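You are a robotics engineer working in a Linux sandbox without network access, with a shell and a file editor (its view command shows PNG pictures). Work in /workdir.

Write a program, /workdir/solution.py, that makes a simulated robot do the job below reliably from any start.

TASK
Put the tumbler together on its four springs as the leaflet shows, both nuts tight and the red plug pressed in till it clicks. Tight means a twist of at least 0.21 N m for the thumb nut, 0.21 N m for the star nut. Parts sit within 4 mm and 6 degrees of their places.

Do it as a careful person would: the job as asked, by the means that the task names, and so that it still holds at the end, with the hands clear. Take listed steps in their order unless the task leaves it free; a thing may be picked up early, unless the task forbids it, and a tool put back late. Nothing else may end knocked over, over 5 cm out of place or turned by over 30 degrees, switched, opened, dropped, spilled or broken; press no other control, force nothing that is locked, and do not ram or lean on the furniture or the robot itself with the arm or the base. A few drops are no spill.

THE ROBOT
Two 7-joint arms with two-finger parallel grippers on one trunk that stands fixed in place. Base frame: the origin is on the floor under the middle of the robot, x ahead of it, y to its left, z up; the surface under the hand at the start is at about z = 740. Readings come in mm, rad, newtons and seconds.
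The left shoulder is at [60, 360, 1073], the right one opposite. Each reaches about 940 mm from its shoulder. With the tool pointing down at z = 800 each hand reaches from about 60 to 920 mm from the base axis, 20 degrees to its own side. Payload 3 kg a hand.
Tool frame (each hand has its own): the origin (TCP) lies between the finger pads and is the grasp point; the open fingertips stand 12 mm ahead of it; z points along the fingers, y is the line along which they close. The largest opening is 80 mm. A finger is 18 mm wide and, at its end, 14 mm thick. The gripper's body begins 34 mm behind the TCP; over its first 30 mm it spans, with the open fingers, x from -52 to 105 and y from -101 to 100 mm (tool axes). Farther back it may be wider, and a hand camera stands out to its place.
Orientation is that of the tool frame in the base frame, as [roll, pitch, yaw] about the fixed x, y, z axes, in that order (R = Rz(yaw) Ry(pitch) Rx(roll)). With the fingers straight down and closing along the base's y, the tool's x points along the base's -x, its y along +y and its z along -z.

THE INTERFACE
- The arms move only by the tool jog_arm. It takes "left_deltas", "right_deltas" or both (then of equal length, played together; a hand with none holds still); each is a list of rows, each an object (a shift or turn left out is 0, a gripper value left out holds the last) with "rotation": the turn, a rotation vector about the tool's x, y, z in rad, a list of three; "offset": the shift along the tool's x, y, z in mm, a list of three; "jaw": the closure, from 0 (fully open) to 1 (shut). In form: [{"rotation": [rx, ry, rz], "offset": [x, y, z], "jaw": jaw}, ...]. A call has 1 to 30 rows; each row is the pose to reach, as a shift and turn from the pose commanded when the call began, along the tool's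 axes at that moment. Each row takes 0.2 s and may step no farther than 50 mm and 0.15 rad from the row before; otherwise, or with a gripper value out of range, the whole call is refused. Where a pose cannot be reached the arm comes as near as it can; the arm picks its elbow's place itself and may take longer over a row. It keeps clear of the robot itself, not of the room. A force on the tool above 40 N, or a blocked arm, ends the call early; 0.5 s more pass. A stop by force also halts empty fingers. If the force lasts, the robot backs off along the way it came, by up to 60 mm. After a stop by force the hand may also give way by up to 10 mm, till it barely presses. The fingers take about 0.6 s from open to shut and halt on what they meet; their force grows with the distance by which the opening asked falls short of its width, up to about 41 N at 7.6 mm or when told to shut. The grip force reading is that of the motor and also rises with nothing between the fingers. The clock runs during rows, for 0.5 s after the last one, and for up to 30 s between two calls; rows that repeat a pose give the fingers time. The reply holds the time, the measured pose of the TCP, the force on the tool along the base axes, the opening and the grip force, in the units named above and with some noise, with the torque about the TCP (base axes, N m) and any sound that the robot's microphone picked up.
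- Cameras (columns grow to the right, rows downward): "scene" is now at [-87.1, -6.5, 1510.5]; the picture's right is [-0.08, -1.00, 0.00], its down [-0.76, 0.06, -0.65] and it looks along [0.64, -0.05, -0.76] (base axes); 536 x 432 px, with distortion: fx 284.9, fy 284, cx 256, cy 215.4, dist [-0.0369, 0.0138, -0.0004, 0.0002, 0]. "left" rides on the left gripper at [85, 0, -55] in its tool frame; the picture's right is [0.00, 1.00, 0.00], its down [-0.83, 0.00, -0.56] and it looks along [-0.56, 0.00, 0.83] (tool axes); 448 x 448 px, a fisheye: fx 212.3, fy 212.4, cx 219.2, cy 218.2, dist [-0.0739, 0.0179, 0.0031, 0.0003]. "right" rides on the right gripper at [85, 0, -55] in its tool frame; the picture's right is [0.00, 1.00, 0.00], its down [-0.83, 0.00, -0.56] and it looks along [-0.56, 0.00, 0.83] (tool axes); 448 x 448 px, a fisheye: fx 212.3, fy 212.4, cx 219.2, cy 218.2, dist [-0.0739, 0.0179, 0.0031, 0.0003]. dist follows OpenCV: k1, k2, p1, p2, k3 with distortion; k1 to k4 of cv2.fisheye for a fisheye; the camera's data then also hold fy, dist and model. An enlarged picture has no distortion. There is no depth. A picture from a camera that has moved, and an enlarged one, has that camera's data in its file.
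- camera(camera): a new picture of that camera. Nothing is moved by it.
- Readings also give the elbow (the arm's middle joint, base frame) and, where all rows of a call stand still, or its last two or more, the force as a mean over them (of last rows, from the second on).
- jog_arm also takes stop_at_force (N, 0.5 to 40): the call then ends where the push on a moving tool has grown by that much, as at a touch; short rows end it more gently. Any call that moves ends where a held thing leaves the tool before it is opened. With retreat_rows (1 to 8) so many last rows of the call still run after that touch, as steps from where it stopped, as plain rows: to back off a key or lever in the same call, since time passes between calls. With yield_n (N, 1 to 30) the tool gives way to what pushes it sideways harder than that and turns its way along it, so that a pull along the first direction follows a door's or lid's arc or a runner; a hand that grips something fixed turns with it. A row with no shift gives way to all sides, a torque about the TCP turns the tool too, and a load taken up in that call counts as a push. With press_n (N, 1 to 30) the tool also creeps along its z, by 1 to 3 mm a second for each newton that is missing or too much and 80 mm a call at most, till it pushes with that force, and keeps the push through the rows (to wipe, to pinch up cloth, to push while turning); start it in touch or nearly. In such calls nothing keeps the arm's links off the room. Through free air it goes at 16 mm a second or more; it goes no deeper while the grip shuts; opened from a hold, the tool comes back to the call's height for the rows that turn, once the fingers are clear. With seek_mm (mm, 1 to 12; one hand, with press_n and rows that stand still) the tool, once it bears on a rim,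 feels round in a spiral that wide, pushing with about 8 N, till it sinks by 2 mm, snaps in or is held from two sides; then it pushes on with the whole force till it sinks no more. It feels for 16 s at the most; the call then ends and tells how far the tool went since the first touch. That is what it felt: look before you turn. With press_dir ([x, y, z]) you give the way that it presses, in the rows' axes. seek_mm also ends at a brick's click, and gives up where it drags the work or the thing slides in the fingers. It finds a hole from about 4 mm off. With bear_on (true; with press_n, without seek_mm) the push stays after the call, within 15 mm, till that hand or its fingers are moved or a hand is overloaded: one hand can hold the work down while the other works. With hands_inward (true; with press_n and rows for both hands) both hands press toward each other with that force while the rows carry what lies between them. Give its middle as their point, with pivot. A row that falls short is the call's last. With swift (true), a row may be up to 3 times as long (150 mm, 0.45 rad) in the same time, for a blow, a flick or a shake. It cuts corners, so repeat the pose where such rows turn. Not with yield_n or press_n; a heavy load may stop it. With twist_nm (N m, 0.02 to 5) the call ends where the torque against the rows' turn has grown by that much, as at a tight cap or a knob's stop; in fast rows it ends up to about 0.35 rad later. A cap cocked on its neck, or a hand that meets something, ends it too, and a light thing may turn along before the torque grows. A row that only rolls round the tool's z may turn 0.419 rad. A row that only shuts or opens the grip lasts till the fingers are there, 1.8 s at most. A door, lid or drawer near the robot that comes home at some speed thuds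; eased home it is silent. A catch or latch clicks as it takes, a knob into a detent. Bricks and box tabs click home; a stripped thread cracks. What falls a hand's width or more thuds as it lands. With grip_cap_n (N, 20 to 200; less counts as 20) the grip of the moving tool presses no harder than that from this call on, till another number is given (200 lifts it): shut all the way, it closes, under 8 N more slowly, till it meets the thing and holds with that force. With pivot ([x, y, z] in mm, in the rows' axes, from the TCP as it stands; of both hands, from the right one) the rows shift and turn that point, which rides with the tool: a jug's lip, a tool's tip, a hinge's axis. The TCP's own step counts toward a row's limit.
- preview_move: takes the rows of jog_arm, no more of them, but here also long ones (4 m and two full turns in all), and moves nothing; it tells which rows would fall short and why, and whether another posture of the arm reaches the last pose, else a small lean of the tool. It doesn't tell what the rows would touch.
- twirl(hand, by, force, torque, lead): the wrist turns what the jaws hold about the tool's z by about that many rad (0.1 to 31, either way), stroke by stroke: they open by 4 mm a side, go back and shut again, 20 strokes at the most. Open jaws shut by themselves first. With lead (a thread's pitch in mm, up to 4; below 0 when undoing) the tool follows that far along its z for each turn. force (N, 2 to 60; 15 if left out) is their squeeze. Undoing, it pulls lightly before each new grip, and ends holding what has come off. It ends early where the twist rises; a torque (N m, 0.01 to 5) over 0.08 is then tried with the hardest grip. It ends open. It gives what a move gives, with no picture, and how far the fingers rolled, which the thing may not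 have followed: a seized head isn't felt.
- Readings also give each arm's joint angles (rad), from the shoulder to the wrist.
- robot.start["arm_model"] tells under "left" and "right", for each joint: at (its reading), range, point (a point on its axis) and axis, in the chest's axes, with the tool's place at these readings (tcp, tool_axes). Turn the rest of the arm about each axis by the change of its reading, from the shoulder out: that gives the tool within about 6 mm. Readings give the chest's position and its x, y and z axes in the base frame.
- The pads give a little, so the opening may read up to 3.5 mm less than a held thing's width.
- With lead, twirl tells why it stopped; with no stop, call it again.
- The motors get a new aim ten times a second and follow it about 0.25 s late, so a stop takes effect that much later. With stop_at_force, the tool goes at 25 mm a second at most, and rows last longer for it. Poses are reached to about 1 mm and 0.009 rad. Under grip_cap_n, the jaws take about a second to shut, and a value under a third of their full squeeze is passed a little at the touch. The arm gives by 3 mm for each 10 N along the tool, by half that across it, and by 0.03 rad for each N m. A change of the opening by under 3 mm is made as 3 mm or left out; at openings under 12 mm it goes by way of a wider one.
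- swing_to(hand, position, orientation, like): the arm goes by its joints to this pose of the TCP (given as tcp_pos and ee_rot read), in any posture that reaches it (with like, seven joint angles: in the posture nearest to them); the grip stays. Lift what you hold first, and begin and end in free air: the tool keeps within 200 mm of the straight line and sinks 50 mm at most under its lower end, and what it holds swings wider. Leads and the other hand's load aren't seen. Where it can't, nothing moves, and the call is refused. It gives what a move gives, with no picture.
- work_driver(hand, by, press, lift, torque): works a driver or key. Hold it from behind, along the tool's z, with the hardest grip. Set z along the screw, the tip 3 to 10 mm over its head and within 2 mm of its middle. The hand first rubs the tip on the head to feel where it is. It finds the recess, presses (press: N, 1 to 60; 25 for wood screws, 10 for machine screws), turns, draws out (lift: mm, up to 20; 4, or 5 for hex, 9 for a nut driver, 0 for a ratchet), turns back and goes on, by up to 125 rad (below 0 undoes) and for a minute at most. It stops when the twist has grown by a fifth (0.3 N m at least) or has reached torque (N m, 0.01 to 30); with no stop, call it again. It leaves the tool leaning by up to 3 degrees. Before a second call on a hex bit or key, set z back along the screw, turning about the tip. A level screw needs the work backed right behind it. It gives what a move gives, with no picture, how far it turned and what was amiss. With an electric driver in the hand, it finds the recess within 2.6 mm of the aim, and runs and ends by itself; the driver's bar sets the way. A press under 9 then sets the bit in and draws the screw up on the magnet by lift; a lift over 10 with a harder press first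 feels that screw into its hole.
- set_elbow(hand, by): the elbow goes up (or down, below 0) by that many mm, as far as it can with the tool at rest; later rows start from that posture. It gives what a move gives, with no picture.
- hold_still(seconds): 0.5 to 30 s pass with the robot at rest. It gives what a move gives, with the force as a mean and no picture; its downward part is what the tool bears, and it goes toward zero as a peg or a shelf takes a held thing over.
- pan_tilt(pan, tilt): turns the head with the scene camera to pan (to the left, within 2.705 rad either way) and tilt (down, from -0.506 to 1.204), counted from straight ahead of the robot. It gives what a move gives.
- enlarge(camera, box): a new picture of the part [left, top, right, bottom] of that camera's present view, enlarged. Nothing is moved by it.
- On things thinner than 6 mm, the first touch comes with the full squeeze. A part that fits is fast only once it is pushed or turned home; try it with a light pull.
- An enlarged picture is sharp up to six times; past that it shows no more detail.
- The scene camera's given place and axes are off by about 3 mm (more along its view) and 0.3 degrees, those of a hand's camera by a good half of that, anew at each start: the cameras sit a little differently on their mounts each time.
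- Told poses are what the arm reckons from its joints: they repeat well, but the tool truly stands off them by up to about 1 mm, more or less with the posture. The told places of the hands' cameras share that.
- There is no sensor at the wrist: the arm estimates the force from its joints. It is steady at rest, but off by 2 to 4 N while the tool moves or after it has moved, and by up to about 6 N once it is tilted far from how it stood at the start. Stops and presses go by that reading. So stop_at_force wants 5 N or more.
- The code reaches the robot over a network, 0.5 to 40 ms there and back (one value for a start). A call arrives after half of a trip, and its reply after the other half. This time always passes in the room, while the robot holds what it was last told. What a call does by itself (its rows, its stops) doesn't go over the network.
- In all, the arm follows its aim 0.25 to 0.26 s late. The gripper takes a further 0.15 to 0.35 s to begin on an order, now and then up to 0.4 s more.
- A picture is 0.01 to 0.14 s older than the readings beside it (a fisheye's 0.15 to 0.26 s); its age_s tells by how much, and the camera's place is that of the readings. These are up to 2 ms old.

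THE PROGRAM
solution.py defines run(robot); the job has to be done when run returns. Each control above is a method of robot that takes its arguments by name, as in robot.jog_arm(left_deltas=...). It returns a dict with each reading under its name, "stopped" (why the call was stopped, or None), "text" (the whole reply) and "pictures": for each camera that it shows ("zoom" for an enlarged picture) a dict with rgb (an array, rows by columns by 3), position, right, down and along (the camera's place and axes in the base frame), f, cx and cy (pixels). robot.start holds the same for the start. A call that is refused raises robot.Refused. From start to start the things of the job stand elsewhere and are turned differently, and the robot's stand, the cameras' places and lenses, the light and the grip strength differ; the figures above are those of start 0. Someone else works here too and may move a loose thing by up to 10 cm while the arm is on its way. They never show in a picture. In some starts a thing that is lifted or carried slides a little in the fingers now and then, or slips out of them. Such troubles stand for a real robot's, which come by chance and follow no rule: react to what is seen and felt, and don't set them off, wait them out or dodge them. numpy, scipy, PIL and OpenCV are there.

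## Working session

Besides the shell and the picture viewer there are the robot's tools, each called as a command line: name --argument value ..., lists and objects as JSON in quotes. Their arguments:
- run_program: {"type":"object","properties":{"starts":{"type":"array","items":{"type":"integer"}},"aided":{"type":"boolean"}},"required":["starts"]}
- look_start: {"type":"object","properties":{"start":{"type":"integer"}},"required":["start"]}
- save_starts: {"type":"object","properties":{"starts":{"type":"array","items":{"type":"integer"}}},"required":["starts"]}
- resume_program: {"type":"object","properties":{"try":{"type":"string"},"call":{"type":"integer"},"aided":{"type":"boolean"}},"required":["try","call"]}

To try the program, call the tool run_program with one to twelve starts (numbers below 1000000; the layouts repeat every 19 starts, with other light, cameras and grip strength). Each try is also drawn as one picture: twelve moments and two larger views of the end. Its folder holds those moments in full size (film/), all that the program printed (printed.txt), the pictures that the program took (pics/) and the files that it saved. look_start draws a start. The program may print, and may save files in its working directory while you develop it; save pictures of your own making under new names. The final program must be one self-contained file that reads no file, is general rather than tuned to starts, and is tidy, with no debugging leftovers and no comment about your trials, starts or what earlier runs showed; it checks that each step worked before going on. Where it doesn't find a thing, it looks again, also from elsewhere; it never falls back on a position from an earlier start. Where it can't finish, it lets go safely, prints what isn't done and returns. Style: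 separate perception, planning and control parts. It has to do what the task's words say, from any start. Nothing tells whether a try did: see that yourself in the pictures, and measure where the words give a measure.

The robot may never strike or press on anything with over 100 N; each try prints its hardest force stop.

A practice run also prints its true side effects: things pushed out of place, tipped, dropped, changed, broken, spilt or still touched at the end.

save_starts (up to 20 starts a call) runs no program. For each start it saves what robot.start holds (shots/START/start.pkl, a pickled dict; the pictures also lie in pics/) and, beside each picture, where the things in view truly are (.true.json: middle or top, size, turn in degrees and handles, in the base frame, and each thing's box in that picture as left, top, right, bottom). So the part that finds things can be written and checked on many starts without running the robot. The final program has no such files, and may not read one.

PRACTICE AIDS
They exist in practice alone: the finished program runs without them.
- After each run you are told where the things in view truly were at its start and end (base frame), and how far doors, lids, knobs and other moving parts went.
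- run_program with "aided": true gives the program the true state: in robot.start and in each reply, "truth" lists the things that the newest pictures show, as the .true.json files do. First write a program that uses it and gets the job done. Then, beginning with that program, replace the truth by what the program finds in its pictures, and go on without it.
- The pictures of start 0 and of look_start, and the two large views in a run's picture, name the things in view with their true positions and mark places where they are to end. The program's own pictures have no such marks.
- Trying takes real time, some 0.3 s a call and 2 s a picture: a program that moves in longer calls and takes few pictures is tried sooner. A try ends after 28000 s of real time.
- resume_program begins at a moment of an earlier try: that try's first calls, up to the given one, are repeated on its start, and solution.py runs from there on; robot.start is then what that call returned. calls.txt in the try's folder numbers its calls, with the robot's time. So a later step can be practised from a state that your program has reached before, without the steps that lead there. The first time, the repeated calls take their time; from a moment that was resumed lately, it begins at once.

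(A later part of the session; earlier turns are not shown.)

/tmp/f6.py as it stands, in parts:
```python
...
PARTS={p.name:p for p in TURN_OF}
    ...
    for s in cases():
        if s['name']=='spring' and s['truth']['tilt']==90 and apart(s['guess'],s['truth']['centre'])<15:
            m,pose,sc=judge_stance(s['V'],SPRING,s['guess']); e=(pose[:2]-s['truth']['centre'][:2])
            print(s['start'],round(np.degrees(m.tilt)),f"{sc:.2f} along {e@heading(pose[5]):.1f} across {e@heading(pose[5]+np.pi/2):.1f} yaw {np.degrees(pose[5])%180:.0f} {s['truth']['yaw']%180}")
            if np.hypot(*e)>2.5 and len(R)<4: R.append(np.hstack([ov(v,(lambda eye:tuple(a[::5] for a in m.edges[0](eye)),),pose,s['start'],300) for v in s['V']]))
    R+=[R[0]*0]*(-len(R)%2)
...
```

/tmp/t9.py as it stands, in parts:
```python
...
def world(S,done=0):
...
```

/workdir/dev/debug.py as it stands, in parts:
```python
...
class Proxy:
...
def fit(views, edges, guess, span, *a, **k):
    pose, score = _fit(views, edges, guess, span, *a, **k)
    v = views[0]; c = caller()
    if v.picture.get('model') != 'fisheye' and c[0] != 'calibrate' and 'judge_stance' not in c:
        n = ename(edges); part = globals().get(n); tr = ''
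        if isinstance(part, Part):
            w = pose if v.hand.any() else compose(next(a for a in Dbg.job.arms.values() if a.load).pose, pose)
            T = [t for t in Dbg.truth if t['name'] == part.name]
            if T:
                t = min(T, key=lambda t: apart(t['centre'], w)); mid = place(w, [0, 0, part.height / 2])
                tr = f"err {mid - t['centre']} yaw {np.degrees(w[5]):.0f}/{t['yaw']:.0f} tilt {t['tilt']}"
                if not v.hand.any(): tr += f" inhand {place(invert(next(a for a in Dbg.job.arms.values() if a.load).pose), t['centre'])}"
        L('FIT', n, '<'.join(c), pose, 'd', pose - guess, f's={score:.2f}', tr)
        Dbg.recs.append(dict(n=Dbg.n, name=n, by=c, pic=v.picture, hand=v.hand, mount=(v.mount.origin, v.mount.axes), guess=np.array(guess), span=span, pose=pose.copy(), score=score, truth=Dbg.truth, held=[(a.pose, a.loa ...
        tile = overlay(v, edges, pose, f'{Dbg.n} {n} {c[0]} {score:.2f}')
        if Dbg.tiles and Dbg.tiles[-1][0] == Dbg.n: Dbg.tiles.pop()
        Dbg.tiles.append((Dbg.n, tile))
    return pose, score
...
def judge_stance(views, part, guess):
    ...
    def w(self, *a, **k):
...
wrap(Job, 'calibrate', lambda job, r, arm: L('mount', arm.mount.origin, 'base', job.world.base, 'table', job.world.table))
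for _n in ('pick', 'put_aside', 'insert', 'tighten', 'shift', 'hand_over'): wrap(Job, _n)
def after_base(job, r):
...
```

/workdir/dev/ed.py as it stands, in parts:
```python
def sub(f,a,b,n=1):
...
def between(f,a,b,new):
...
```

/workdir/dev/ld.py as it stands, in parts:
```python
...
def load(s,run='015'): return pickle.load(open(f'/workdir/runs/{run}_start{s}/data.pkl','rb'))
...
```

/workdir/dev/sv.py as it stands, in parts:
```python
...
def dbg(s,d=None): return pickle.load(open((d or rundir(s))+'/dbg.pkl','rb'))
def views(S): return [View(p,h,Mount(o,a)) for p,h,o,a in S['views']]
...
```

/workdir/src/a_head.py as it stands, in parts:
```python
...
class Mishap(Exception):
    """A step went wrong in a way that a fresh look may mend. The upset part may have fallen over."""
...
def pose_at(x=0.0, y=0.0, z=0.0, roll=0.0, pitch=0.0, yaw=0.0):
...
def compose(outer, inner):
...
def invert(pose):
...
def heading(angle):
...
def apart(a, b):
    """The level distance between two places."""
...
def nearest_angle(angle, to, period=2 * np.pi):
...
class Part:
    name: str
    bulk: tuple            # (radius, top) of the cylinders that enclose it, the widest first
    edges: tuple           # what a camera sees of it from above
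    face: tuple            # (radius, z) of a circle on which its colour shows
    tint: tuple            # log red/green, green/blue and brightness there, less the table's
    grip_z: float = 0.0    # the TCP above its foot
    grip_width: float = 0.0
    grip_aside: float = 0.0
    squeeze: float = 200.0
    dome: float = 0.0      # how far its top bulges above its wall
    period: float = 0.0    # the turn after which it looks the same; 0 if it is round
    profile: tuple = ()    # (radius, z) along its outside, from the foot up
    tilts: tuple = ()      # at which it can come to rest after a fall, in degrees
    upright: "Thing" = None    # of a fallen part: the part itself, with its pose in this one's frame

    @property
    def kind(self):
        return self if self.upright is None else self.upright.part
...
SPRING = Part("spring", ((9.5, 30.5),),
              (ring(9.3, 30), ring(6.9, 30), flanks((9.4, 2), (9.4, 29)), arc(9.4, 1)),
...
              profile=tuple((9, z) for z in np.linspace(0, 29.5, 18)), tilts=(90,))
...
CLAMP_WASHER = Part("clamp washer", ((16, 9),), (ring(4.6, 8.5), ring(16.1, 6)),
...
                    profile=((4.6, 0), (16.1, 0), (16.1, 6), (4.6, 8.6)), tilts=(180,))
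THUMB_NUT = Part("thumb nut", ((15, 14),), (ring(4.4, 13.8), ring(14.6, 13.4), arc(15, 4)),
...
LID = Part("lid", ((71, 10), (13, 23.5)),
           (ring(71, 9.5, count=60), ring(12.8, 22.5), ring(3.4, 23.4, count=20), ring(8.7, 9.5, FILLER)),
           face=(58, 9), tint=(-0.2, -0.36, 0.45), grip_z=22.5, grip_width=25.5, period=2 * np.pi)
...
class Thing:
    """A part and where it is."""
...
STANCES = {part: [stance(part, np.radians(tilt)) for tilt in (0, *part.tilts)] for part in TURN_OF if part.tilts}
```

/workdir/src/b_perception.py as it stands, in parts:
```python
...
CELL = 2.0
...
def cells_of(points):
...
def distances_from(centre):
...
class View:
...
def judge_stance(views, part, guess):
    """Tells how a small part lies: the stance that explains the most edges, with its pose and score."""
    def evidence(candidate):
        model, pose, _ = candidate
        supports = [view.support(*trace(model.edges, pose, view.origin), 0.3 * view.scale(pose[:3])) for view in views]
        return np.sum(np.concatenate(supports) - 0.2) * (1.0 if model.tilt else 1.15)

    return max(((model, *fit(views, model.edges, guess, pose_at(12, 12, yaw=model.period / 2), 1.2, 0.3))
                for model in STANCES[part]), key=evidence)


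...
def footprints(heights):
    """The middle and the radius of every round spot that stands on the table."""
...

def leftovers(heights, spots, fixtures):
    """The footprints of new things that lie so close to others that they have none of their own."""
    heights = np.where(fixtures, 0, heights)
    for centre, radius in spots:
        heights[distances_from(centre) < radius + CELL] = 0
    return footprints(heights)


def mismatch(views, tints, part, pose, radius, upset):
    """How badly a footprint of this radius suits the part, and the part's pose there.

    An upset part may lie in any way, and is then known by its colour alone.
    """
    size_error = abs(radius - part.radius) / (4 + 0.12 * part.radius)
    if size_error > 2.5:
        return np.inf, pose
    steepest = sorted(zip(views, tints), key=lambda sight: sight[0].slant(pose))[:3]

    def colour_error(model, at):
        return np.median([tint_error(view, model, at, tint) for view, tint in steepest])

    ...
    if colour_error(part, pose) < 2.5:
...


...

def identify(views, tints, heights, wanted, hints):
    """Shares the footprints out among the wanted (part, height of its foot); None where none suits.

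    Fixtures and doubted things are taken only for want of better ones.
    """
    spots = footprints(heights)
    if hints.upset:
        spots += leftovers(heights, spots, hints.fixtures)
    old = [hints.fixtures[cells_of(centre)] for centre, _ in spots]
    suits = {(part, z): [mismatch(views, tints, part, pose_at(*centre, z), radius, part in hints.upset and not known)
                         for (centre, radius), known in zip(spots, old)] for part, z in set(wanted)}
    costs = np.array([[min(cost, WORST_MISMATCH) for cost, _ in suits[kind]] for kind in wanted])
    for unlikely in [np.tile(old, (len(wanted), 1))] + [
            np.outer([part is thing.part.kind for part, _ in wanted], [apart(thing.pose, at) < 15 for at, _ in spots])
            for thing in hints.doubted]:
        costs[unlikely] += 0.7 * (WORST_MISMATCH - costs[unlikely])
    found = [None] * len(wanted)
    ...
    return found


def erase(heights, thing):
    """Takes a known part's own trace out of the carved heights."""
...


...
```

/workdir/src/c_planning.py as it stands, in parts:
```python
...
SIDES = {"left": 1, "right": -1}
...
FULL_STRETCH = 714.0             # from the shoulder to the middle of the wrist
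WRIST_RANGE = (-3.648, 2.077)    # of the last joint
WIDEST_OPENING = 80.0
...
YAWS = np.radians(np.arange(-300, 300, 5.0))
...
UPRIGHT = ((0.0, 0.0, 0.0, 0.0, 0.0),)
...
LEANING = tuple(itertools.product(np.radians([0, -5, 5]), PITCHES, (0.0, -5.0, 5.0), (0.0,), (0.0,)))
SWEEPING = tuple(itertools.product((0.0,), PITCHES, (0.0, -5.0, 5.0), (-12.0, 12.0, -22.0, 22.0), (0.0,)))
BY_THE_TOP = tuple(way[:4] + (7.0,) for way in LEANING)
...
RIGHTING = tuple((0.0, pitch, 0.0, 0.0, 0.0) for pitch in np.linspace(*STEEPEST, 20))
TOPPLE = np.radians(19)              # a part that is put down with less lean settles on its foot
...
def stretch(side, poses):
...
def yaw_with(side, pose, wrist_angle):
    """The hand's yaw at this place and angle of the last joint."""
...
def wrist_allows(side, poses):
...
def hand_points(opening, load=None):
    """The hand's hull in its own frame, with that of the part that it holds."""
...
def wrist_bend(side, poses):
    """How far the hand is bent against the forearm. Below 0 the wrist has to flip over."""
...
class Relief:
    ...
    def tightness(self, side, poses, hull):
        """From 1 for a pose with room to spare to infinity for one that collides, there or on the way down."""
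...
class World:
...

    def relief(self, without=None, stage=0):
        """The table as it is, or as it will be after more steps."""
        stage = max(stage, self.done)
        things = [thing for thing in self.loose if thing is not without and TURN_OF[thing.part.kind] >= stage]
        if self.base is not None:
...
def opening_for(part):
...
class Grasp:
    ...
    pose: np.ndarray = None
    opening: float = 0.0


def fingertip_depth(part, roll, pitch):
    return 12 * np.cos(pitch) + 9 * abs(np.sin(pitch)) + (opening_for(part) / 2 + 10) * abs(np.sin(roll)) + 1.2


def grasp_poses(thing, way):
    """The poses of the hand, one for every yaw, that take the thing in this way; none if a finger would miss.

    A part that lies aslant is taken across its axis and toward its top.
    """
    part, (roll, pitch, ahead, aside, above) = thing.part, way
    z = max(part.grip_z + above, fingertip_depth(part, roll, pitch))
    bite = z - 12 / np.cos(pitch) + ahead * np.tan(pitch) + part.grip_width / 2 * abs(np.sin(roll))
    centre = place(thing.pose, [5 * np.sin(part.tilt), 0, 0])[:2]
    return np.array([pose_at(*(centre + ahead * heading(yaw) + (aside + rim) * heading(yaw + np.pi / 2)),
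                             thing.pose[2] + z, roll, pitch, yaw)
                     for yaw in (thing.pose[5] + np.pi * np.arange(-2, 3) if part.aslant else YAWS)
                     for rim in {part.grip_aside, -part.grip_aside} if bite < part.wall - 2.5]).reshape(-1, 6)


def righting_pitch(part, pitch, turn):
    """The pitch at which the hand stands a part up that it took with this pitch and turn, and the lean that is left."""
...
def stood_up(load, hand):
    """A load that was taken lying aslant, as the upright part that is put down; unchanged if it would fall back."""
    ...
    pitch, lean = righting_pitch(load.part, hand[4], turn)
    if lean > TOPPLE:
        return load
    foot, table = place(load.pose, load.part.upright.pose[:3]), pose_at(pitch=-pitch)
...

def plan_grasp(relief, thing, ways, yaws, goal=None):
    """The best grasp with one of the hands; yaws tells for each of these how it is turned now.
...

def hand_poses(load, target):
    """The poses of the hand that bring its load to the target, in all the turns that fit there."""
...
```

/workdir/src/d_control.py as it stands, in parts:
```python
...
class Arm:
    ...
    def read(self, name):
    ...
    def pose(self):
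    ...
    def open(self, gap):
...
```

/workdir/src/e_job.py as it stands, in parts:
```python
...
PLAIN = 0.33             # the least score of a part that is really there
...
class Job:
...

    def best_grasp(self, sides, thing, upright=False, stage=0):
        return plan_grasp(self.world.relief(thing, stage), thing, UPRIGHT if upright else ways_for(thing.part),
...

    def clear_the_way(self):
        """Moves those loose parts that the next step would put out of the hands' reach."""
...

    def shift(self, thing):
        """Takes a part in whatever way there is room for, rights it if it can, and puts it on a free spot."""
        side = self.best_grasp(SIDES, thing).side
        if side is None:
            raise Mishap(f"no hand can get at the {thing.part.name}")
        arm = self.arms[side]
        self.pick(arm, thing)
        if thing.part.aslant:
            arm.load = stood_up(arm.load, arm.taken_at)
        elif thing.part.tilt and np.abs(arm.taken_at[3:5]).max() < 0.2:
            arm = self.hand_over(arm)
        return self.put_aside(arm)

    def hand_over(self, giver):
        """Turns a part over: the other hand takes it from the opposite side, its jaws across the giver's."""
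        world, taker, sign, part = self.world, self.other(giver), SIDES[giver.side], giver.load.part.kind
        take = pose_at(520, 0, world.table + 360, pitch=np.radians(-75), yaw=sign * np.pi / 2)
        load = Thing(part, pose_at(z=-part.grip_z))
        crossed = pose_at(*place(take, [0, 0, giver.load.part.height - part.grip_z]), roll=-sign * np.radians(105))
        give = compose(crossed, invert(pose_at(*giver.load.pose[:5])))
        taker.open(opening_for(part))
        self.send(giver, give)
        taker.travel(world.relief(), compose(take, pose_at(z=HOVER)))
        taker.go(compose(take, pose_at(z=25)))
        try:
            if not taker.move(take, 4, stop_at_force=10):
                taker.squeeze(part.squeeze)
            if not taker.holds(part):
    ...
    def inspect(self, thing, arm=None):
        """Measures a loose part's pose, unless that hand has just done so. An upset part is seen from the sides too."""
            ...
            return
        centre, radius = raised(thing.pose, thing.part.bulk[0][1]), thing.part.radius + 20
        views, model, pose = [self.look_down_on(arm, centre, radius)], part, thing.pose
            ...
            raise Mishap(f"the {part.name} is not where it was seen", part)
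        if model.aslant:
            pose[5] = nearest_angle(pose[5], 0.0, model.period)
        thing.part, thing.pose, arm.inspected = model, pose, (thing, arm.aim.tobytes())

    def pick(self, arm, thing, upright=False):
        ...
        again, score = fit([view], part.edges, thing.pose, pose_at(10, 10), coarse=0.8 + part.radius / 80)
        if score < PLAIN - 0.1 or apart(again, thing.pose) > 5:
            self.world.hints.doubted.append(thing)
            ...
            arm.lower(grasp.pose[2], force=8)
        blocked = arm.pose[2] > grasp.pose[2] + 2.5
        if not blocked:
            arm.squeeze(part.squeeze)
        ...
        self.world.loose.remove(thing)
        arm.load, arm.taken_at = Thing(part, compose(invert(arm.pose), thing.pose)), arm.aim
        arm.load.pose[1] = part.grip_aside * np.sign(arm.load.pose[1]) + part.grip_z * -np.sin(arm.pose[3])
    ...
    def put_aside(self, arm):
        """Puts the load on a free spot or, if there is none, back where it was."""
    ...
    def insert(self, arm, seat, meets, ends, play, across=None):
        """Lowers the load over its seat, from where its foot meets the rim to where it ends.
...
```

View /tmp/a.png

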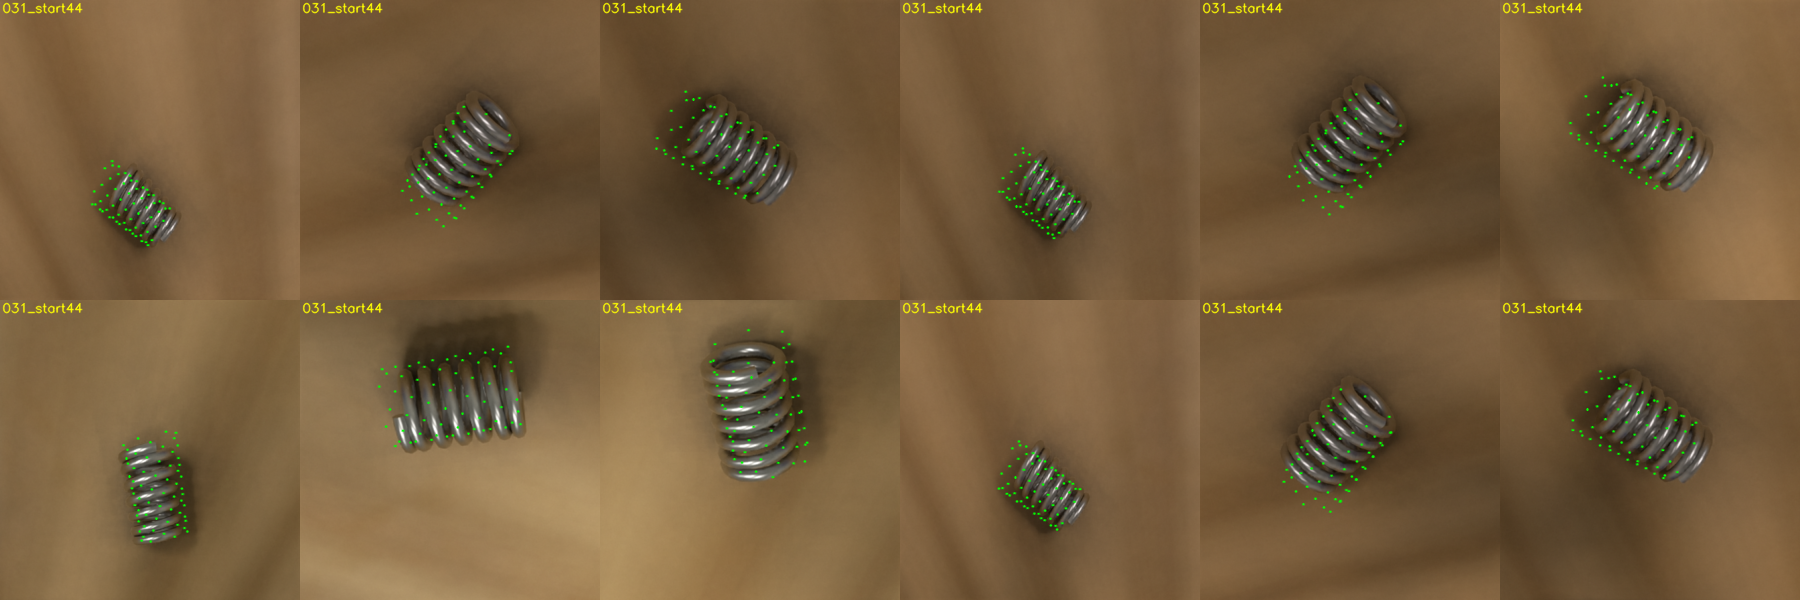

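```bash
cd /workdir; python - <<'EOF'
import sys; sys.path.insert(0,'dev')
from ed import *
A,B,C,D,E=('src/'+n for n in ('a_head.py','b_perception.py','c_planning.py','d_control.py','e_job.py'))
sub(A,"(4.6, 8.6)), tilts=(180,))","(4.6, 8.6)), tilts=(90, 180))")
sub(A,"    grip_aside: float = 0.0\n","    grip_aside: float = 0.0\n    endwise: bool = False  # whether the jaws take it by its ends\n")
sub(B,'''    return max(((model, *fit(views, model.edges, guess, pose_at(12, 12, yaw=model.period / 2), 1.2, 0.3))
                for model in STANCES[part]), key=evidence)
''','''    def candidate(model):
        rough = fit(views, model.edges, guess, pose_at(12, 12, yaw=model.period / 2), 1.2, 0.6)[0]
        return model, *fit(views, model.edges, rough, pose_at(6, 6, yaw=min(model.period, 0.15)), 0.5, 0.3)

    return max(map(candidate, STANCES[part]), key=evidence)
''')
sub(B,"    def evidence(candidate):\n        model, pose, _ = candidate\n","    def evidence(choice):\n        model, pose, _ = choice\n")
between(B,"def leftovers(","def mismatch(","")
sub(B,"def identify(views, tints, heights, wanted, hints):","def share_out(views, tints, spots, wanted, hints):")
sub(B,'''    spots = footprints(heights)
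    if hints.upset:
        spots += leftovers(heights, spots, hints.fixtures)
    old = [hints.fixtures[cells_of(centre)] for centre, _ in spots]
''','''    if not spots:
        return [None] * len(wanted)
    old = [hints.fixtures[cells_of(centre)] for centre, _ in spots]
''')
sub(B,'''def erase(heights''','''def identify(views, tints, heights, wanted, hints):
    """Finds the wanted parts. One that touches another thing has a footprint only once that thing's is taken away."""
    found = share_out(views, tints, footprints(heights), wanted, hints)
    rest, missing = np.where(hints.fixtures, 0, heights), []
    for k, thing in enumerate(found):
        if thing is None or hints.fixtures[cells_of(thing.pose)]:
            missing.append(k)
        else:
            rest[distances_from(thing.pose) < thing.part.radius + 2 * CELL] = 0
    if missing and hints.upset:
        for k, thing in zip(missing, share_out(views, tints, footprints(rest), [wanted[k] for k in missing], hints)):
            found[k] = thing or found[k]
    return found


def erase(heights''')
sub(C,'''    opening: float = 0.0


''','''    opening: float = 0.0
    thing: Thing = None      # as the hand treats it


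def treatments(thing):
    """A part that lies aslant is taken across its axis; one that lies flat also by its ends, or as if reversed."""
    if not thing.part.aslant:
        return [thing]
    kind = thing.part.kind
    across = replace(thing.part, grip_width=kind.grip_width, endwise=False)
    choices = [Thing(across, thing.pose + pose_at(yaw=turn)) for turn in np.arange(0, 6, across.period)]
    if np.isclose(across.tilt, np.pi / 2):
        shift = kind.height / 2 + across.upright.pose[0]
        choices.append(Thing(replace(across, grip_width=kind.height, endwise=True,
                                     upright=Thing(kind, across.upright.pose - pose_at(x=shift))),
                             compose(thing.pose, pose_at(x=shift))))
    return choices


''')
between(C,"def grasp_poses(","def righting_pitch(",'''def grasp_poses(thing, way):
    """The poses of the hand, one for every yaw, that take the thing in this way; none if a finger would miss."""
    part, (roll, pitch, ahead, aside, above), centre, yaws = thing.part, way, thing.pose[:2], YAWS
    z = max(part.grip_z + above, fingertip_depth(part, roll, pitch))
    bite = z - 12 / np.cos(pitch) + ahead * np.tan(pitch) + part.grip_width / 2 * abs(np.sin(roll))
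    if part.aslant:
        centre = centre + (0 if part.endwise else 4 * np.sin(part.tilt)) * heading(thing.pose[5])
        yaws = (thing.pose[5] + np.pi * (np.arange(-3, 3) + part.endwise / 2) + [[0], [-0.2], [0.2]]).ravel()
    return np.array([pose_at(*(centre + ahead * heading(yaw) + (aside + rim) * heading(yaw + np.pi / 2)),
                             thing.pose[2] + z, roll, pitch, yaw)
                     for yaw in yaws if bite < part.wall - 2.5
                     for rim in {part.grip_aside, -part.grip_aside}]).reshape(-1, 6)


''')
sub(C,"    if lean > TOPPLE:\n        return load","    if lean > TOPPLE or load.part.endwise:\n        return load")
between(C,"def plan_grasp(","def hand_poses(",'''def detour(thing, way, poses):
    """The cost of grasps that do not right a fallen part, so that it has to be taken once more."""
    part, turn = thing.part, poses[:, 5] - thing.pose[5]
    if not part.aslant:
        return 4.0 if part.tilt and any(way) else 0.0
    lean = righting_pitch(part, way[1], turn)[1]
    return np.where((lean > TOPPLE) | part.endwise, 8, 4 * lean - 2 * abs(way[1])) + 4 * np.abs(np.sin(2 * turn))


def plan_grasp(relief, loose, ways, yaws, goal=None):
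    """The best grasp with one of the hands; yaws tells for each of these how it is turned now.

    With a goal, the wrist must also be able to turn the part to it.
    """
    best = Grasp()
    for thing, way, side in itertools.product(treatments(loose), ways, yaws):
        opening = min(opening_for(thing.part) + 2 * abs(way[3]), WIDEST_OPENING)
        poses = grasp_poses(thing, way)
        if not len(poses):
            continue
        length = stretch(side, poses)
        costs = (np.abs(way) @ [12, 2, 0.2, 0.1, 0.3] + length / 300 + np.maximum(0, length - 690) / 10
                 + 0.1 * np.abs(poses[:, 5] - yaws[side]) + 30 * np.maximum(0, -wrist_bend(side, poses))
                 + detour(thing, way, poses))
        usable = wrist_allows(side, poses) & (length < FULL_STRETCH) & (costs + 1 < best.cost)
        if goal is not None:
            landings = poses + (goal - thing.pose)
            landings[:, 5] = nearest_angle(landings[:, 5], yaw_with(side, goal, np.mean(WRIST_RANGE)))
            usable &= wrist_allows(side, landings - pose_at(yaw=0.1)) & wrist_allows(side, landings + pose_at(yaw=0.1))
        if usable.any() and opening / 2 - abs(way[3]) > thing.part.grip_width / 2 + 2.5:
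            costs = costs[usable] + relief.tightness(side, poses[usable], hand_points(opening))
            if costs.min() < best.cost:
                best = Grasp(costs.min(), side, poses[usable][costs.argmin()], opening, thing)
    return best


def ways_for(part):
    """A sweeping finger would topple a tall part."""
    if part.aslant:
        return RIGHTING + LEANING
    return LEANING + (SWEEPING if part.height < 20 else BY_THE_TOP if part is SPRING else ())


''')
sub(C,'''    def relief(self, without=None, stage=0):''','''    def relief(self, without=(), stage=0):''')
sub(C,"if thing is not without and","if thing not in without and")
between(E,"    def best_grasp(","    def clear_the_way(",'''    def best_grasp(self, sides, thing, upright=False, stage=0, without=()):
        return plan_grasp(self.world.relief((thing, *without), stage), thing, UPRIGHT if upright else ways_for(thing.part),
                          {side: self.arms[side].aim[5] for side in sides},
                          self.world.base if thing.part is LID and upright else None)

''')
between(E,"    def shift(","    def hand_over(",'''    def shift(self, thing):
        """Takes a part in whatever way there is room for, rights it if it can, and puts it on a free spot."""
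        arm = self.arms[self.best_grasp(SIDES, thing).side or self.make_room(thing)]
        self.pick(arm, thing)
        if thing.part.aslant:
            arm.load = stood_up(arm.load, arm.taken_at)
        elif thing.part.tilt and np.abs(arm.taken_at[3:5]).max() < 0.2:
            arm = self.hand_over(arm)
        return self.put_aside(arm)

    def make_room(self, thing):
        """Moves the loose parts that keep the hands from this one. Gives the side that can then take it."""
        near = sorted(self.world.loose, key=lambda other: apart(other.pose, thing.pose) - other.part.radius)
        near = [other for other in near if other is not thing][:4]
        for group in (*itertools.combinations(near, 1), *itertools.combinations(near, 2)):
            if self.best_grasp(SIDES, thing, without=group).side and all(self.best_grasp(SIDES, other).side
                                                                         for other in group):
                for other in group:
                    self.inspect(other)
                    self.shift(other)
                break
        side = self.best_grasp(SIDES, thing).side
        if side is None:
            raise Mishap(f"no hand can get at the {thing.part.name}")
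        return side

''')
sub(E,'''        if model.aslant:
            pose[5] = nearest_angle(pose[5], 0.0, model.period)
''','')
sub(E,"        thing.part, thing.pose, arm.inspected = model, pose, (thing, arm.aim.tobytes())","        pose[5] = nearest_angle(pose[5], 0.0)\n        thing.part, thing.pose, arm.inspected = model, pose, (thing, arm.aim.tobytes())")
sub(E,"if score < PLAIN - 0.1 or apart(again, thing.pose) > 5:","if score < PLAIN - 0.1 or apart(again, thing.pose) > 5 + 2 * part.aslant:")
sub(E,'''        blocked = arm.pose[2] > grasp.pose[2] + 2.5
''','''        part, blocked = grasp.thing.part, arm.pose[2] > grasp.pose[2] + 2.5
''')
sub(E,"compose(invert(arm.pose), thing.pose)), arm.aim","compose(invert(arm.pose), grasp.thing.pose)), arm.aim")
sub(E,"thing.part.bulk[0][1]), thing.part.radius + 20","thing.part.bulk[0][1]), part.radius + (30 if part in world.hints.upset else 20)")
sub('dev/debug.py',"'judge_stance' not in c","'candidate' not in c")
sub('dev/debug.py',"'shift', 'hand_over')","'shift', 'hand_over', 'make_room')")
EOF
sed -i 's/w.relief(t,st)/w.relief([t],st)/' /tmp/t11.py; python dev/build.py; sed -i "s/if s\['name'\]=='spring' and s\['truth'\]\['tilt'\]==90 and apart(s\['guess'\],s\['truth'\]\['centre'\])<15:/if apart(s['guess'],s['truth']['centre'])<15:/; s/judge_stance(s\['V'\],SPRING/judge_stance(s['V'],PARTS[s['name']]/" /tmp/f6.py; python - <<'EOF'
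s=open('/tmp/f6.py').read()
i=s.index("            print(s['start']"); j=s.index("            if np.hypot")
s=s[:i]+'''            print(f"{s['name'][:5]} {s['truth']['tilt']}>{np.degrees(m.tilt):.0f} {sc:.2f} e{np.hypot(*e):.1f}",end=' | ')\n'''+s[j:]
s=s.replace("if np.hypot(*e)>2.5 and","if (np.hypot(*e)>3 or abs(np.degrees(m.tilt)-s['truth']['tilt'])>10) and")
open('/tmp/f6.py','w').write(s)
EOF
time python /tmp/f6.py
cat > /tmp/f7.py <<'EOF'
exec(open('/tmp/t9.py').read().split("if __name__")[0])
for s,name,at,yaw in ((42,'rubber washer',(783,-225),None),(51,'spring',(684,139),None),(39,'clamp washer',(456,-110),149+90)):
    D=dbg(0,f'/workdir/runs/031_start{s}'); w=world(D['surveys'][2 if s==42 else -2]); 
    w.loose=[t for t in w.loose if apart(t.pose,at)>20 and not (s==39 and t.part is CLAMP_WASHER)]
    if yaw is None:
        c=D['stances'][-1]; m,pose,_=judge_stance(views(c),PARTS[name],c['guess'])
    else: m,pose=STANCES[PARTS[name]][1],pose_at(*at,w.table,yaw=np.radians(yaw))
    t=Thing(m,pose); t0=time.time(); g=plan_grasp(w.relief(),t,ways_for(m),{'left':0,'right':0}); print(s,pose,g.cost,g.side,g.pose,g.thing and g.thing.part.endwise,round(time.time()-t0,1))
EOF
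python /tmp/f7.py
```

```text
rubbe 90>90 0.48 e0.3 | rubbe 90>90 0.44 e0.2 | rubbe 90>90 0.48 e0.3 | rubbe 90>90 0.45 e0.4 | rubbe 90>90 0.45 e0.4 | rubbe 90>90 0.48 e0.2 | rubbe 90>90 0.46 e0.5 | rubbe 90>90 0.45 e0.4 | thumb 180>180 0.56 e0.4 | thumb 180>180 0.52 e0.5 | thumb 0>0 0.61 e0.8 | sprin 90>90 0.38 e0.4 | sprin 0>0 0.59 e1.0 | plug 90>90 0.49 e2.6 | plug 0>0 0.50 e0.6 | clamp 180>180 0.67 e0.5 | clamp 0>0 0.73 e0.6 | sprin 90>90 0.39 e1.4 | sprin 90>90 0.40 e0.4 | sprin 90>90 0.39 e0.8 | sprin 90>90 0.39 e0.3 | sprin 90>90 0.38 e0.3 | sprin 90>90 0.40 e0.3 | sprin 90>90 0.38 e0.3 | sprin 90>90 0.40 e0.4 | sprin 0>0 0.57 e1.0 | clamp 180>180 0.79 e0.8 | clamp 0>0 0.72 e0.2 | sprin 90>90 0.36 e1.8 | sprin 90>90 0.37 e1.1 | sprin 90>90 0.37 e2.0 | sprin 90>90 0.36 e1.7 | sprin 90>90 0.37 e1.5 | sprin 90>90 0.37 e1.2 | clamp 180>180 0.79 e0.2 | clamp 0>0 0.70 e0.6 | sprin 0>0 0.64 e0.6 | clamp 180>180 0.79 e0.3 | clamp 180>180 0.73 e0.1 | clamp 180>180 0.78 e0.7 | clamp 180>180 0.77 e0.7 | plug 49>49 0.52 e1.1 | plug 49>49 0.50 e1.9 | plug 49>49 0.51 e2.5 | plug 90>90 0.48 e2.2 | plug 180>180 0.61 e0.6 | plug 180>180 0.51 e0.8 | rubbe 90>90 0.47 e0.3 | rubbe 180>0 0.65 e0.4 | sprin 90>90 0.39 e0.5 | sprin 90>90 0.42 e2.0 | sprin 90>90 0.43 e1.0 | sprin 90>90 0.41 e1.1 | sprin 90>90 0.39 e0.9 | star  180>180 0.39 e0.3 | star  180>180 0.40 e1.4 | thumb 90>90 0.38 e3.3 | thumb 180>180 0.56 e0.4 | thumb 180>180 0.57 e0.5 | 42 [ 783.02 -224.62  740.2     0.      0.     -1.29] 13.964873091513034 right [ 783.02 -224.62  756.22    0.     -0.49    0.28] True 0.6
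51 [684.42 140.13 740.6    0.     0.    -0.27] 11.496808163137668 left [684.9  140.   755.41   0.     0.21   1.3 ] True 0.6
39 [ 456.   -110.    740.7     0.      0.      4.17] 8.50268283869599 left [ 453.94 -113.43  758.8     0.      0.77   -2.11] False 0.2
real	2m6.322s
user	1m57.454s
sys	0m9.002s
```

```bash
cd /workdir; ls; wc -l src/*.py; ls dev; ls -d try* runs* 2>/dev/null | tail
```

```text
dev
pics
runs
shots
solution.py
src
start0
  255 src/a_head.py
  344 src/b_perception.py
  382 src/c_planning.py
  183 src/d_control.py
  473 src/e_job.py
 1637 total
build.py
c1.py
debug.py
e1.py
e10.py
e11.py
e2.py
e3.py
e4.py
e5.py
e6.py
e7.py
e8.py
e9.py
ed.py
fit0.py
ld.py
lib0.py
mont.py
moved.py
offline.py
old.py
p1.py
p2.py
p3.py
p4.py
rect.py
sh.py
slides.py
sol.py
sv.py
t1.py
t2.py
t3.py
t4.py
t5.py
runs
```

```bash
cd /workdir; cat src/a_head.py
```

```text
"""Puts the vibratory tumbler together, in the order that its leaflet shows.

The file has five parts: the parts list, perception, planning, control and the job itself.
Lengths are in mm, angles in rad. A pose is [x, y, z, roll, pitch, yaw]. A part's frame has its
origin in the middle of its foot. A hand's frame has its origin at the TCP, z toward the wrist,
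y along the jaws' travel and x away from the camera: with no roll or pitch the fingers point down.
"""
import itertools
from dataclasses import dataclass, field, replace

import cv2
import numpy as np
from scipy import ndimage, optimize
from scipy.spatial.transform import Rotation


class Mishap(Exception):
    """A step went wrong in a way that a fresh look may mend. The upset part may have fallen over."""

    def __init__(self, message, upset=None):
        super().__init__(message)
        self.upset = upset


class Failure(Exception):
    """The job cannot be finished."""


def pose_at(x=0.0, y=0.0, z=0.0, roll=0.0, pitch=0.0, yaw=0.0):
    return np.array([x, y, z, roll, pitch, yaw], float)


def axes_of(pose):
    return Rotation.from_euler("xyz", pose[..., 3:]).as_matrix()


def place(pose, points):
    """Points of the pose's own frame, in the frame that the pose is given in."""
    return np.asarray(points, float) @ axes_of(pose).T + pose[:3]


def compose(outer, inner):
    angles = Rotation.from_matrix(axes_of(outer) @ axes_of(inner)).as_euler("xyz")
    angles[2] = nearest_angle(angles[2], outer[5] + inner[5])
    return np.r_[place(outer, inner[:3]), angles]


def invert(pose):
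    axes = axes_of(pose).T
    return np.r_[-axes @ pose[:3], Rotation.from_matrix(axes).as_euler("xyz")]


def raised(pose, by):
    return pose + pose_at(z=by)


def at_height(pose, z):
    return raised(pose, z - pose[2])


def heading(angle):
    return np.array([np.cos(angle), np.sin(angle)])


def unit(vectors):
    return vectors / np.linalg.norm(vectors, axis=-1, keepdims=True)


def square_to(direction, vectors):
    return vectors - direction * np.sum(vectors * direction, -1, keepdims=True)


def apart(a, b):
    """The level distance between two places."""
    return float(np.hypot(a[0] - b[0], a[1] - b[1]))


def nearest_angle(angle, to, period=2 * np.pi):
    return angle + period * np.round((to - angle) / period)


# ---------------------------------------------------------------------------------------------
# The parts list
# ---------------------------------------------------------------------------------------------
# An edge takes the camera's place in the part's frame and gives points and their tangents.

def ring(radius, z, at=(0, 0), count=40, lobes=0.0):
    """A level circle that is seen all round; lobes is the depth of a six-fold ripple."""
    angles = np.linspace(0, 2 * np.pi, count, endpoint=False)

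    def curve(a):
        r = radius + lobes * np.cos(6 * a)
        return np.c_[at[0] + r * np.cos(a), at[1] + r * np.sin(a), np.full(count, z)]

    traced = curve(angles), curve(angles + 0.01) - curve(angles - 0.01)
    return lambda eye: traced


def arc(radius, z, count=20):
    """The side of a low circle that faces the camera; it is hidden from straight above."""
    def trace(eye):
        shown = count if np.hypot(*eye[:2]) > radius + 15 else 0
        a = np.arctan2(eye[1], eye[0]) + np.linspace(-1.2, 1.2, shown)
        return np.c_[radius * np.cos(a), radius * np.sin(a), np.full(shown, z)], np.c_[-np.sin(a), np.cos(a), 0 * a]
    return trace


def flanks(low, high, at=(0, 0), count=8):
    """The two outlines of a round wall between the circles low and high, each (radius, z)."""
    def trace(eye):
        shown = count if apart(eye, at) > high[0] + 15 else 0
        toward = np.arctan2(eye[1] - at[1], eye[0] - at[0])
        ends = np.array([[[*(at + radius * heading(toward + side)), z] for radius, z in (low, high)]
                         for side in (np.pi / 2, -np.pi / 2)])
        return (np.linspace(ends[:, 0], ends[:, 1], shown).reshape(-1, 3),
                np.tile(ends[:, 1] - ends[:, 0], (shown, 1)))
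    return trace


def solid(profile, frame, lobes):
    """The rims and flanks of a turned part that stands in this frame, as far as it does not hide them itself."""
    (radii, heights), axes = np.transpose(profile), axes_of(frame)
    edges = [ring(radius, z, count=8 + int(2.5 * radius), lobes=lobes * (radius == radii.max())) for radius, z in profile]
    edges += [flanks(low, high, count=int((high[1] - low[1]) / 1.5))
              for low, high in zip(profile, profile[1:]) if high[1] - low[1] > 3]

    def trace(eye):
        eye = (eye - frame[:3]) @ axes
        points, tangents = (np.vstack(arrays) for arrays in zip(*(edge(eye) for edge in edges)))
        x, y, z = (points + np.reshape([1, 2, 4, 7, 11, 16, 22], (-1, 1, 1)) * unit(eye - points)).T
        shown = (np.hypot(x, y) >= np.interp(z, heights, radii, 0, 0) - 0.3 - lobes).all(1)
        return points[shown] @ axes.T + frame[:3], tangents[shown] @ axes.T
    return trace


@dataclass(frozen=True, eq=False)
class Part:
    name: str
    bulk: tuple            # (radius, top) of the cylinders that enclose it, the widest first
    edges: tuple           # what a camera sees of it from above
    face: tuple            # (radius, z) of a circle on which its colour shows
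    tint: tuple            # log red/green, green/blue and brightness there, less the table's
    grip_z: float = 0.0    # the TCP above its foot
    grip_width: float = 0.0
    grip_aside: float = 0.0
    endwise: bool = False  # whether the jaws take it by its ends
    squeeze: float = 200.0
    dome: float = 0.0      # how far its top bulges above its wall
    period: float = 0.0    # the turn after which it looks the same; 0 if it is round
    profile: tuple = ()    # (radius, z) along its outside, from the foot up
    tilts: tuple = ()      # at which it can come to rest after a fall, in degrees
    upright: "Thing" = None    # of a fallen part: the part itself, with its pose in this one's frame

    @property
    def kind(self):
        return self if self.upright is None else self.upright.part

    @property
    def tilt(self):
        return 0.0 if self.upright is None else self.upright.pose[4]

    @property
    def aslant(self):
        return 0 < self.tilt < np.pi

    @property
    def radius(self):
        return self.bulk[0][0]

    @property
    def wall(self):
        """The top of the wall that the fingers take."""
        return self.height - self.dome

    @property
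    def height(self):
        return self.bulk[-1][1]


PEGS = [42 * heading(np.pi / 4 + k * np.pi / 2) for k in range(4)]
PEG_TOP = 73.0
FILLER = (40.0, 0.0)
ROD_TOP = 112.0

BASE = Part("base", ((70, 60),),
            (ring(67.5, 58.5, count=60), *(ring(3.5, PEG_TOP, at, 16) for at in PEGS)),
            face=(58, 60), tint=(0.03, 0.8, 0.3), period=np.pi / 2)
SPRING = Part("spring", ((9.5, 30.5),),
              (ring(9.3, 30), ring(6.9, 30), flanks((9.4, 2), (9.4, 29)), arc(9.4, 1)),
              face=(8.3, 22), tint=(-0.16, -0.31, -0.05), grip_z=29, grip_width=19, squeeze=20,
              profile=tuple((9, z) for z in np.linspace(0, 29.5, 18)), tilts=(90,))
PLATE = Part("plate", ((58, 14), (8, 45), (4, ROD_TOP)),
             (ring(58.1, 14.2, count=80), flanks((3, 75), (3, 110))),
             face=(40, 14), tint=(-0.2, -0.35, 0.3), grip_z=100, grip_width=6)
BOWL = Part("bowl", ((68.5, 60),),
            (ring(68.2, 59.8, count=60), ring(64.6, 59.8, count=60), ring(16.2, 34.8), ring(8.7, 34.8)),
            face=(40, 20), tint=(-0.55, -0.92, -0.7), grip_z=63, grip_width=4.5, grip_aside=66.4)
CLAMP_WASHER = Part("clamp washer", ((16, 9),), (ring(4.6, 8.5), ring(16.1, 6)),
                    face=(10, 8), tint=(-0.19, -0.34, 0.3), grip_z=13.7, grip_width=30, squeeze=20, dome=3,
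                    profile=((4.6, 0), (16.1, 0), (16.1, 6), (4.6, 8.6)), tilts=(90, 180))
THUMB_NUT = Part("thumb nut", ((15, 14),), (ring(4.4, 13.8), ring(14.6, 13.4), arc(15, 4)),
                 face=(9, 14), tint=(0.05, 0.66, -0.03), grip_z=18, grip_width=30, squeeze=20,
                 profile=((4.4, 0), (9, 0), (9, 5), (15, 5), (15, 13.7), (4.4, 13.7)), tilts=(90, 180))
LID = Part("lid", ((71, 10), (13, 23.5)),
           (ring(71, 9.5, count=60), ring(12.8, 22.5), ring(3.4, 23.4, count=20), ring(8.7, 9.5, FILLER)),
           face=(58, 9), tint=(-0.2, -0.36, 0.45), grip_z=22.5, grip_width=25.5, period=2 * np.pi)
RUBBER_WASHER = Part("rubber washer", ((12, 8),), (ring(3.6, 8.3), ring(12, 7.7), arc(12, 0.5)),
                     face=(8, 8), tint=(0.55, -0.06, -0.57), grip_z=13.7, grip_width=22, squeeze=20,
                     profile=((3.6, 0), (12, 0), (12, 8), (3.6, 8)), tilts=(90,))
STAR_NUT = Part("star nut", ((16, 19),), (ring(15, 18.5, count=72, lobes=1.0),),
                face=(9, 19), tint=(-0.18, -0.33, -0.82), grip_z=20, grip_width=31, squeeze=20, period=np.pi / 3,
                profile=((3.7, 0), (9, 0), (9, 6), (15.6, 7.3), (15.6, 17.5)), tilts=(48, 90, 180))
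PLUG = Part("plug", ((12.5, 18),), (ring(12.2, 17.7), flanks((12.5, 7), (12.5, 17)), arc(12.5, 6)),
            face=(6, 18), tint=(0.92, -0.24, -0.72), grip_z=20, grip_width=24,
            profile=((7.3, 0), (8.5, 6), (12.5, 6), (12.5, 16.5), (11, 18)), tilts=(49, 90, 180))

PEG = Part("peg", ((6.5, PEG_TOP),), (ring(3.5, PEG_TOP, count=24),), face=(0, PEG_TOP), tint=(0, 0, 0))
ROD_EDGES = (ring(2.2, ROD_TOP, count=24), ring(3, ROD_TOP - 1, count=24))
FILLER_EDGES = (ring(8.7, 9.5),)
PLATE_UNDERSIDE = (ring(58.1, 9, count=60),
                   *(edge for at in PEGS for edge in (flanks((6, 9), (6, 5), at, 4), flanks((6, 5), (3.3, 0), at, 5),
                                                      ring(3.3, 0, at, 8))))
LABEL_Z, LABEL_TURN = 25.0, -np.pi / 2   # the label's middle on the base's wall, seen from the filler's side


@dataclass(eq=False)
class Thing:
    """A part and where it is."""
    part: Part
    pose: np.ndarray


# The leaflet's steps: each part with its seat in the base's frame.
STEPS = (*(Thing(SPRING, pose_at(*at, 60)) for at in PEGS), Thing(PLATE, pose_at(z=80.5)), Thing(BOWL, pose_at(z=95)),
         Thing(CLAMP_WASHER, pose_at(z=130)), Thing(THUMB_NUT, pose_at(z=139)), Thing(LID, pose_at(z=149.8)),
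         Thing(RUBBER_WASHER, pose_at(z=172.5)), Thing(STAR_NUT, pose_at(z=181)), Thing(PLUG, pose_at(*FILLER, 153)))
TURN_OF = {step.part: k for k, step in enumerate(STEPS)}     # the last step that takes such a part



def stance(part, tilt):
    """The part as it rests when tipped by tilt toward +x, with the middle of its widest wall above the origin."""
    radii, heights = np.transpose(part.profile)
    middle, level = heights[radii == radii.max()].mean(), tilt in (0, np.pi)
    frame = pose_at(-middle * np.sin(tilt), 0, np.max(radii * np.sin(tilt) - heights * np.cos(tilt)), pitch=tilt)
    top, waist = frame[2] + np.max(radii * np.sin(tilt) + heights * np.cos(tilt)), frame[2] + middle * np.cos(tilt)
    return replace(part, bulk=((np.hypot(radii, (heights - middle) * np.sin(tilt)).max(), top),),
                   edges=(solid(part.profile, frame, 1.2 * (level and part is STAR_NUT)),),
                   face=(part.face[0] if level else 3.5, waist + 5), grip_z=waist + 2, dome=top - waist,
                   period=part.period if level else 2 * np.pi if 180 in part.tilts else np.pi, upright=Thing(part, frame))


STANCES = {part: [stance(part, np.radians(tilt)) for tilt in (0, *part.tilts)] for part in TURN_OF if part.tilts}
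```

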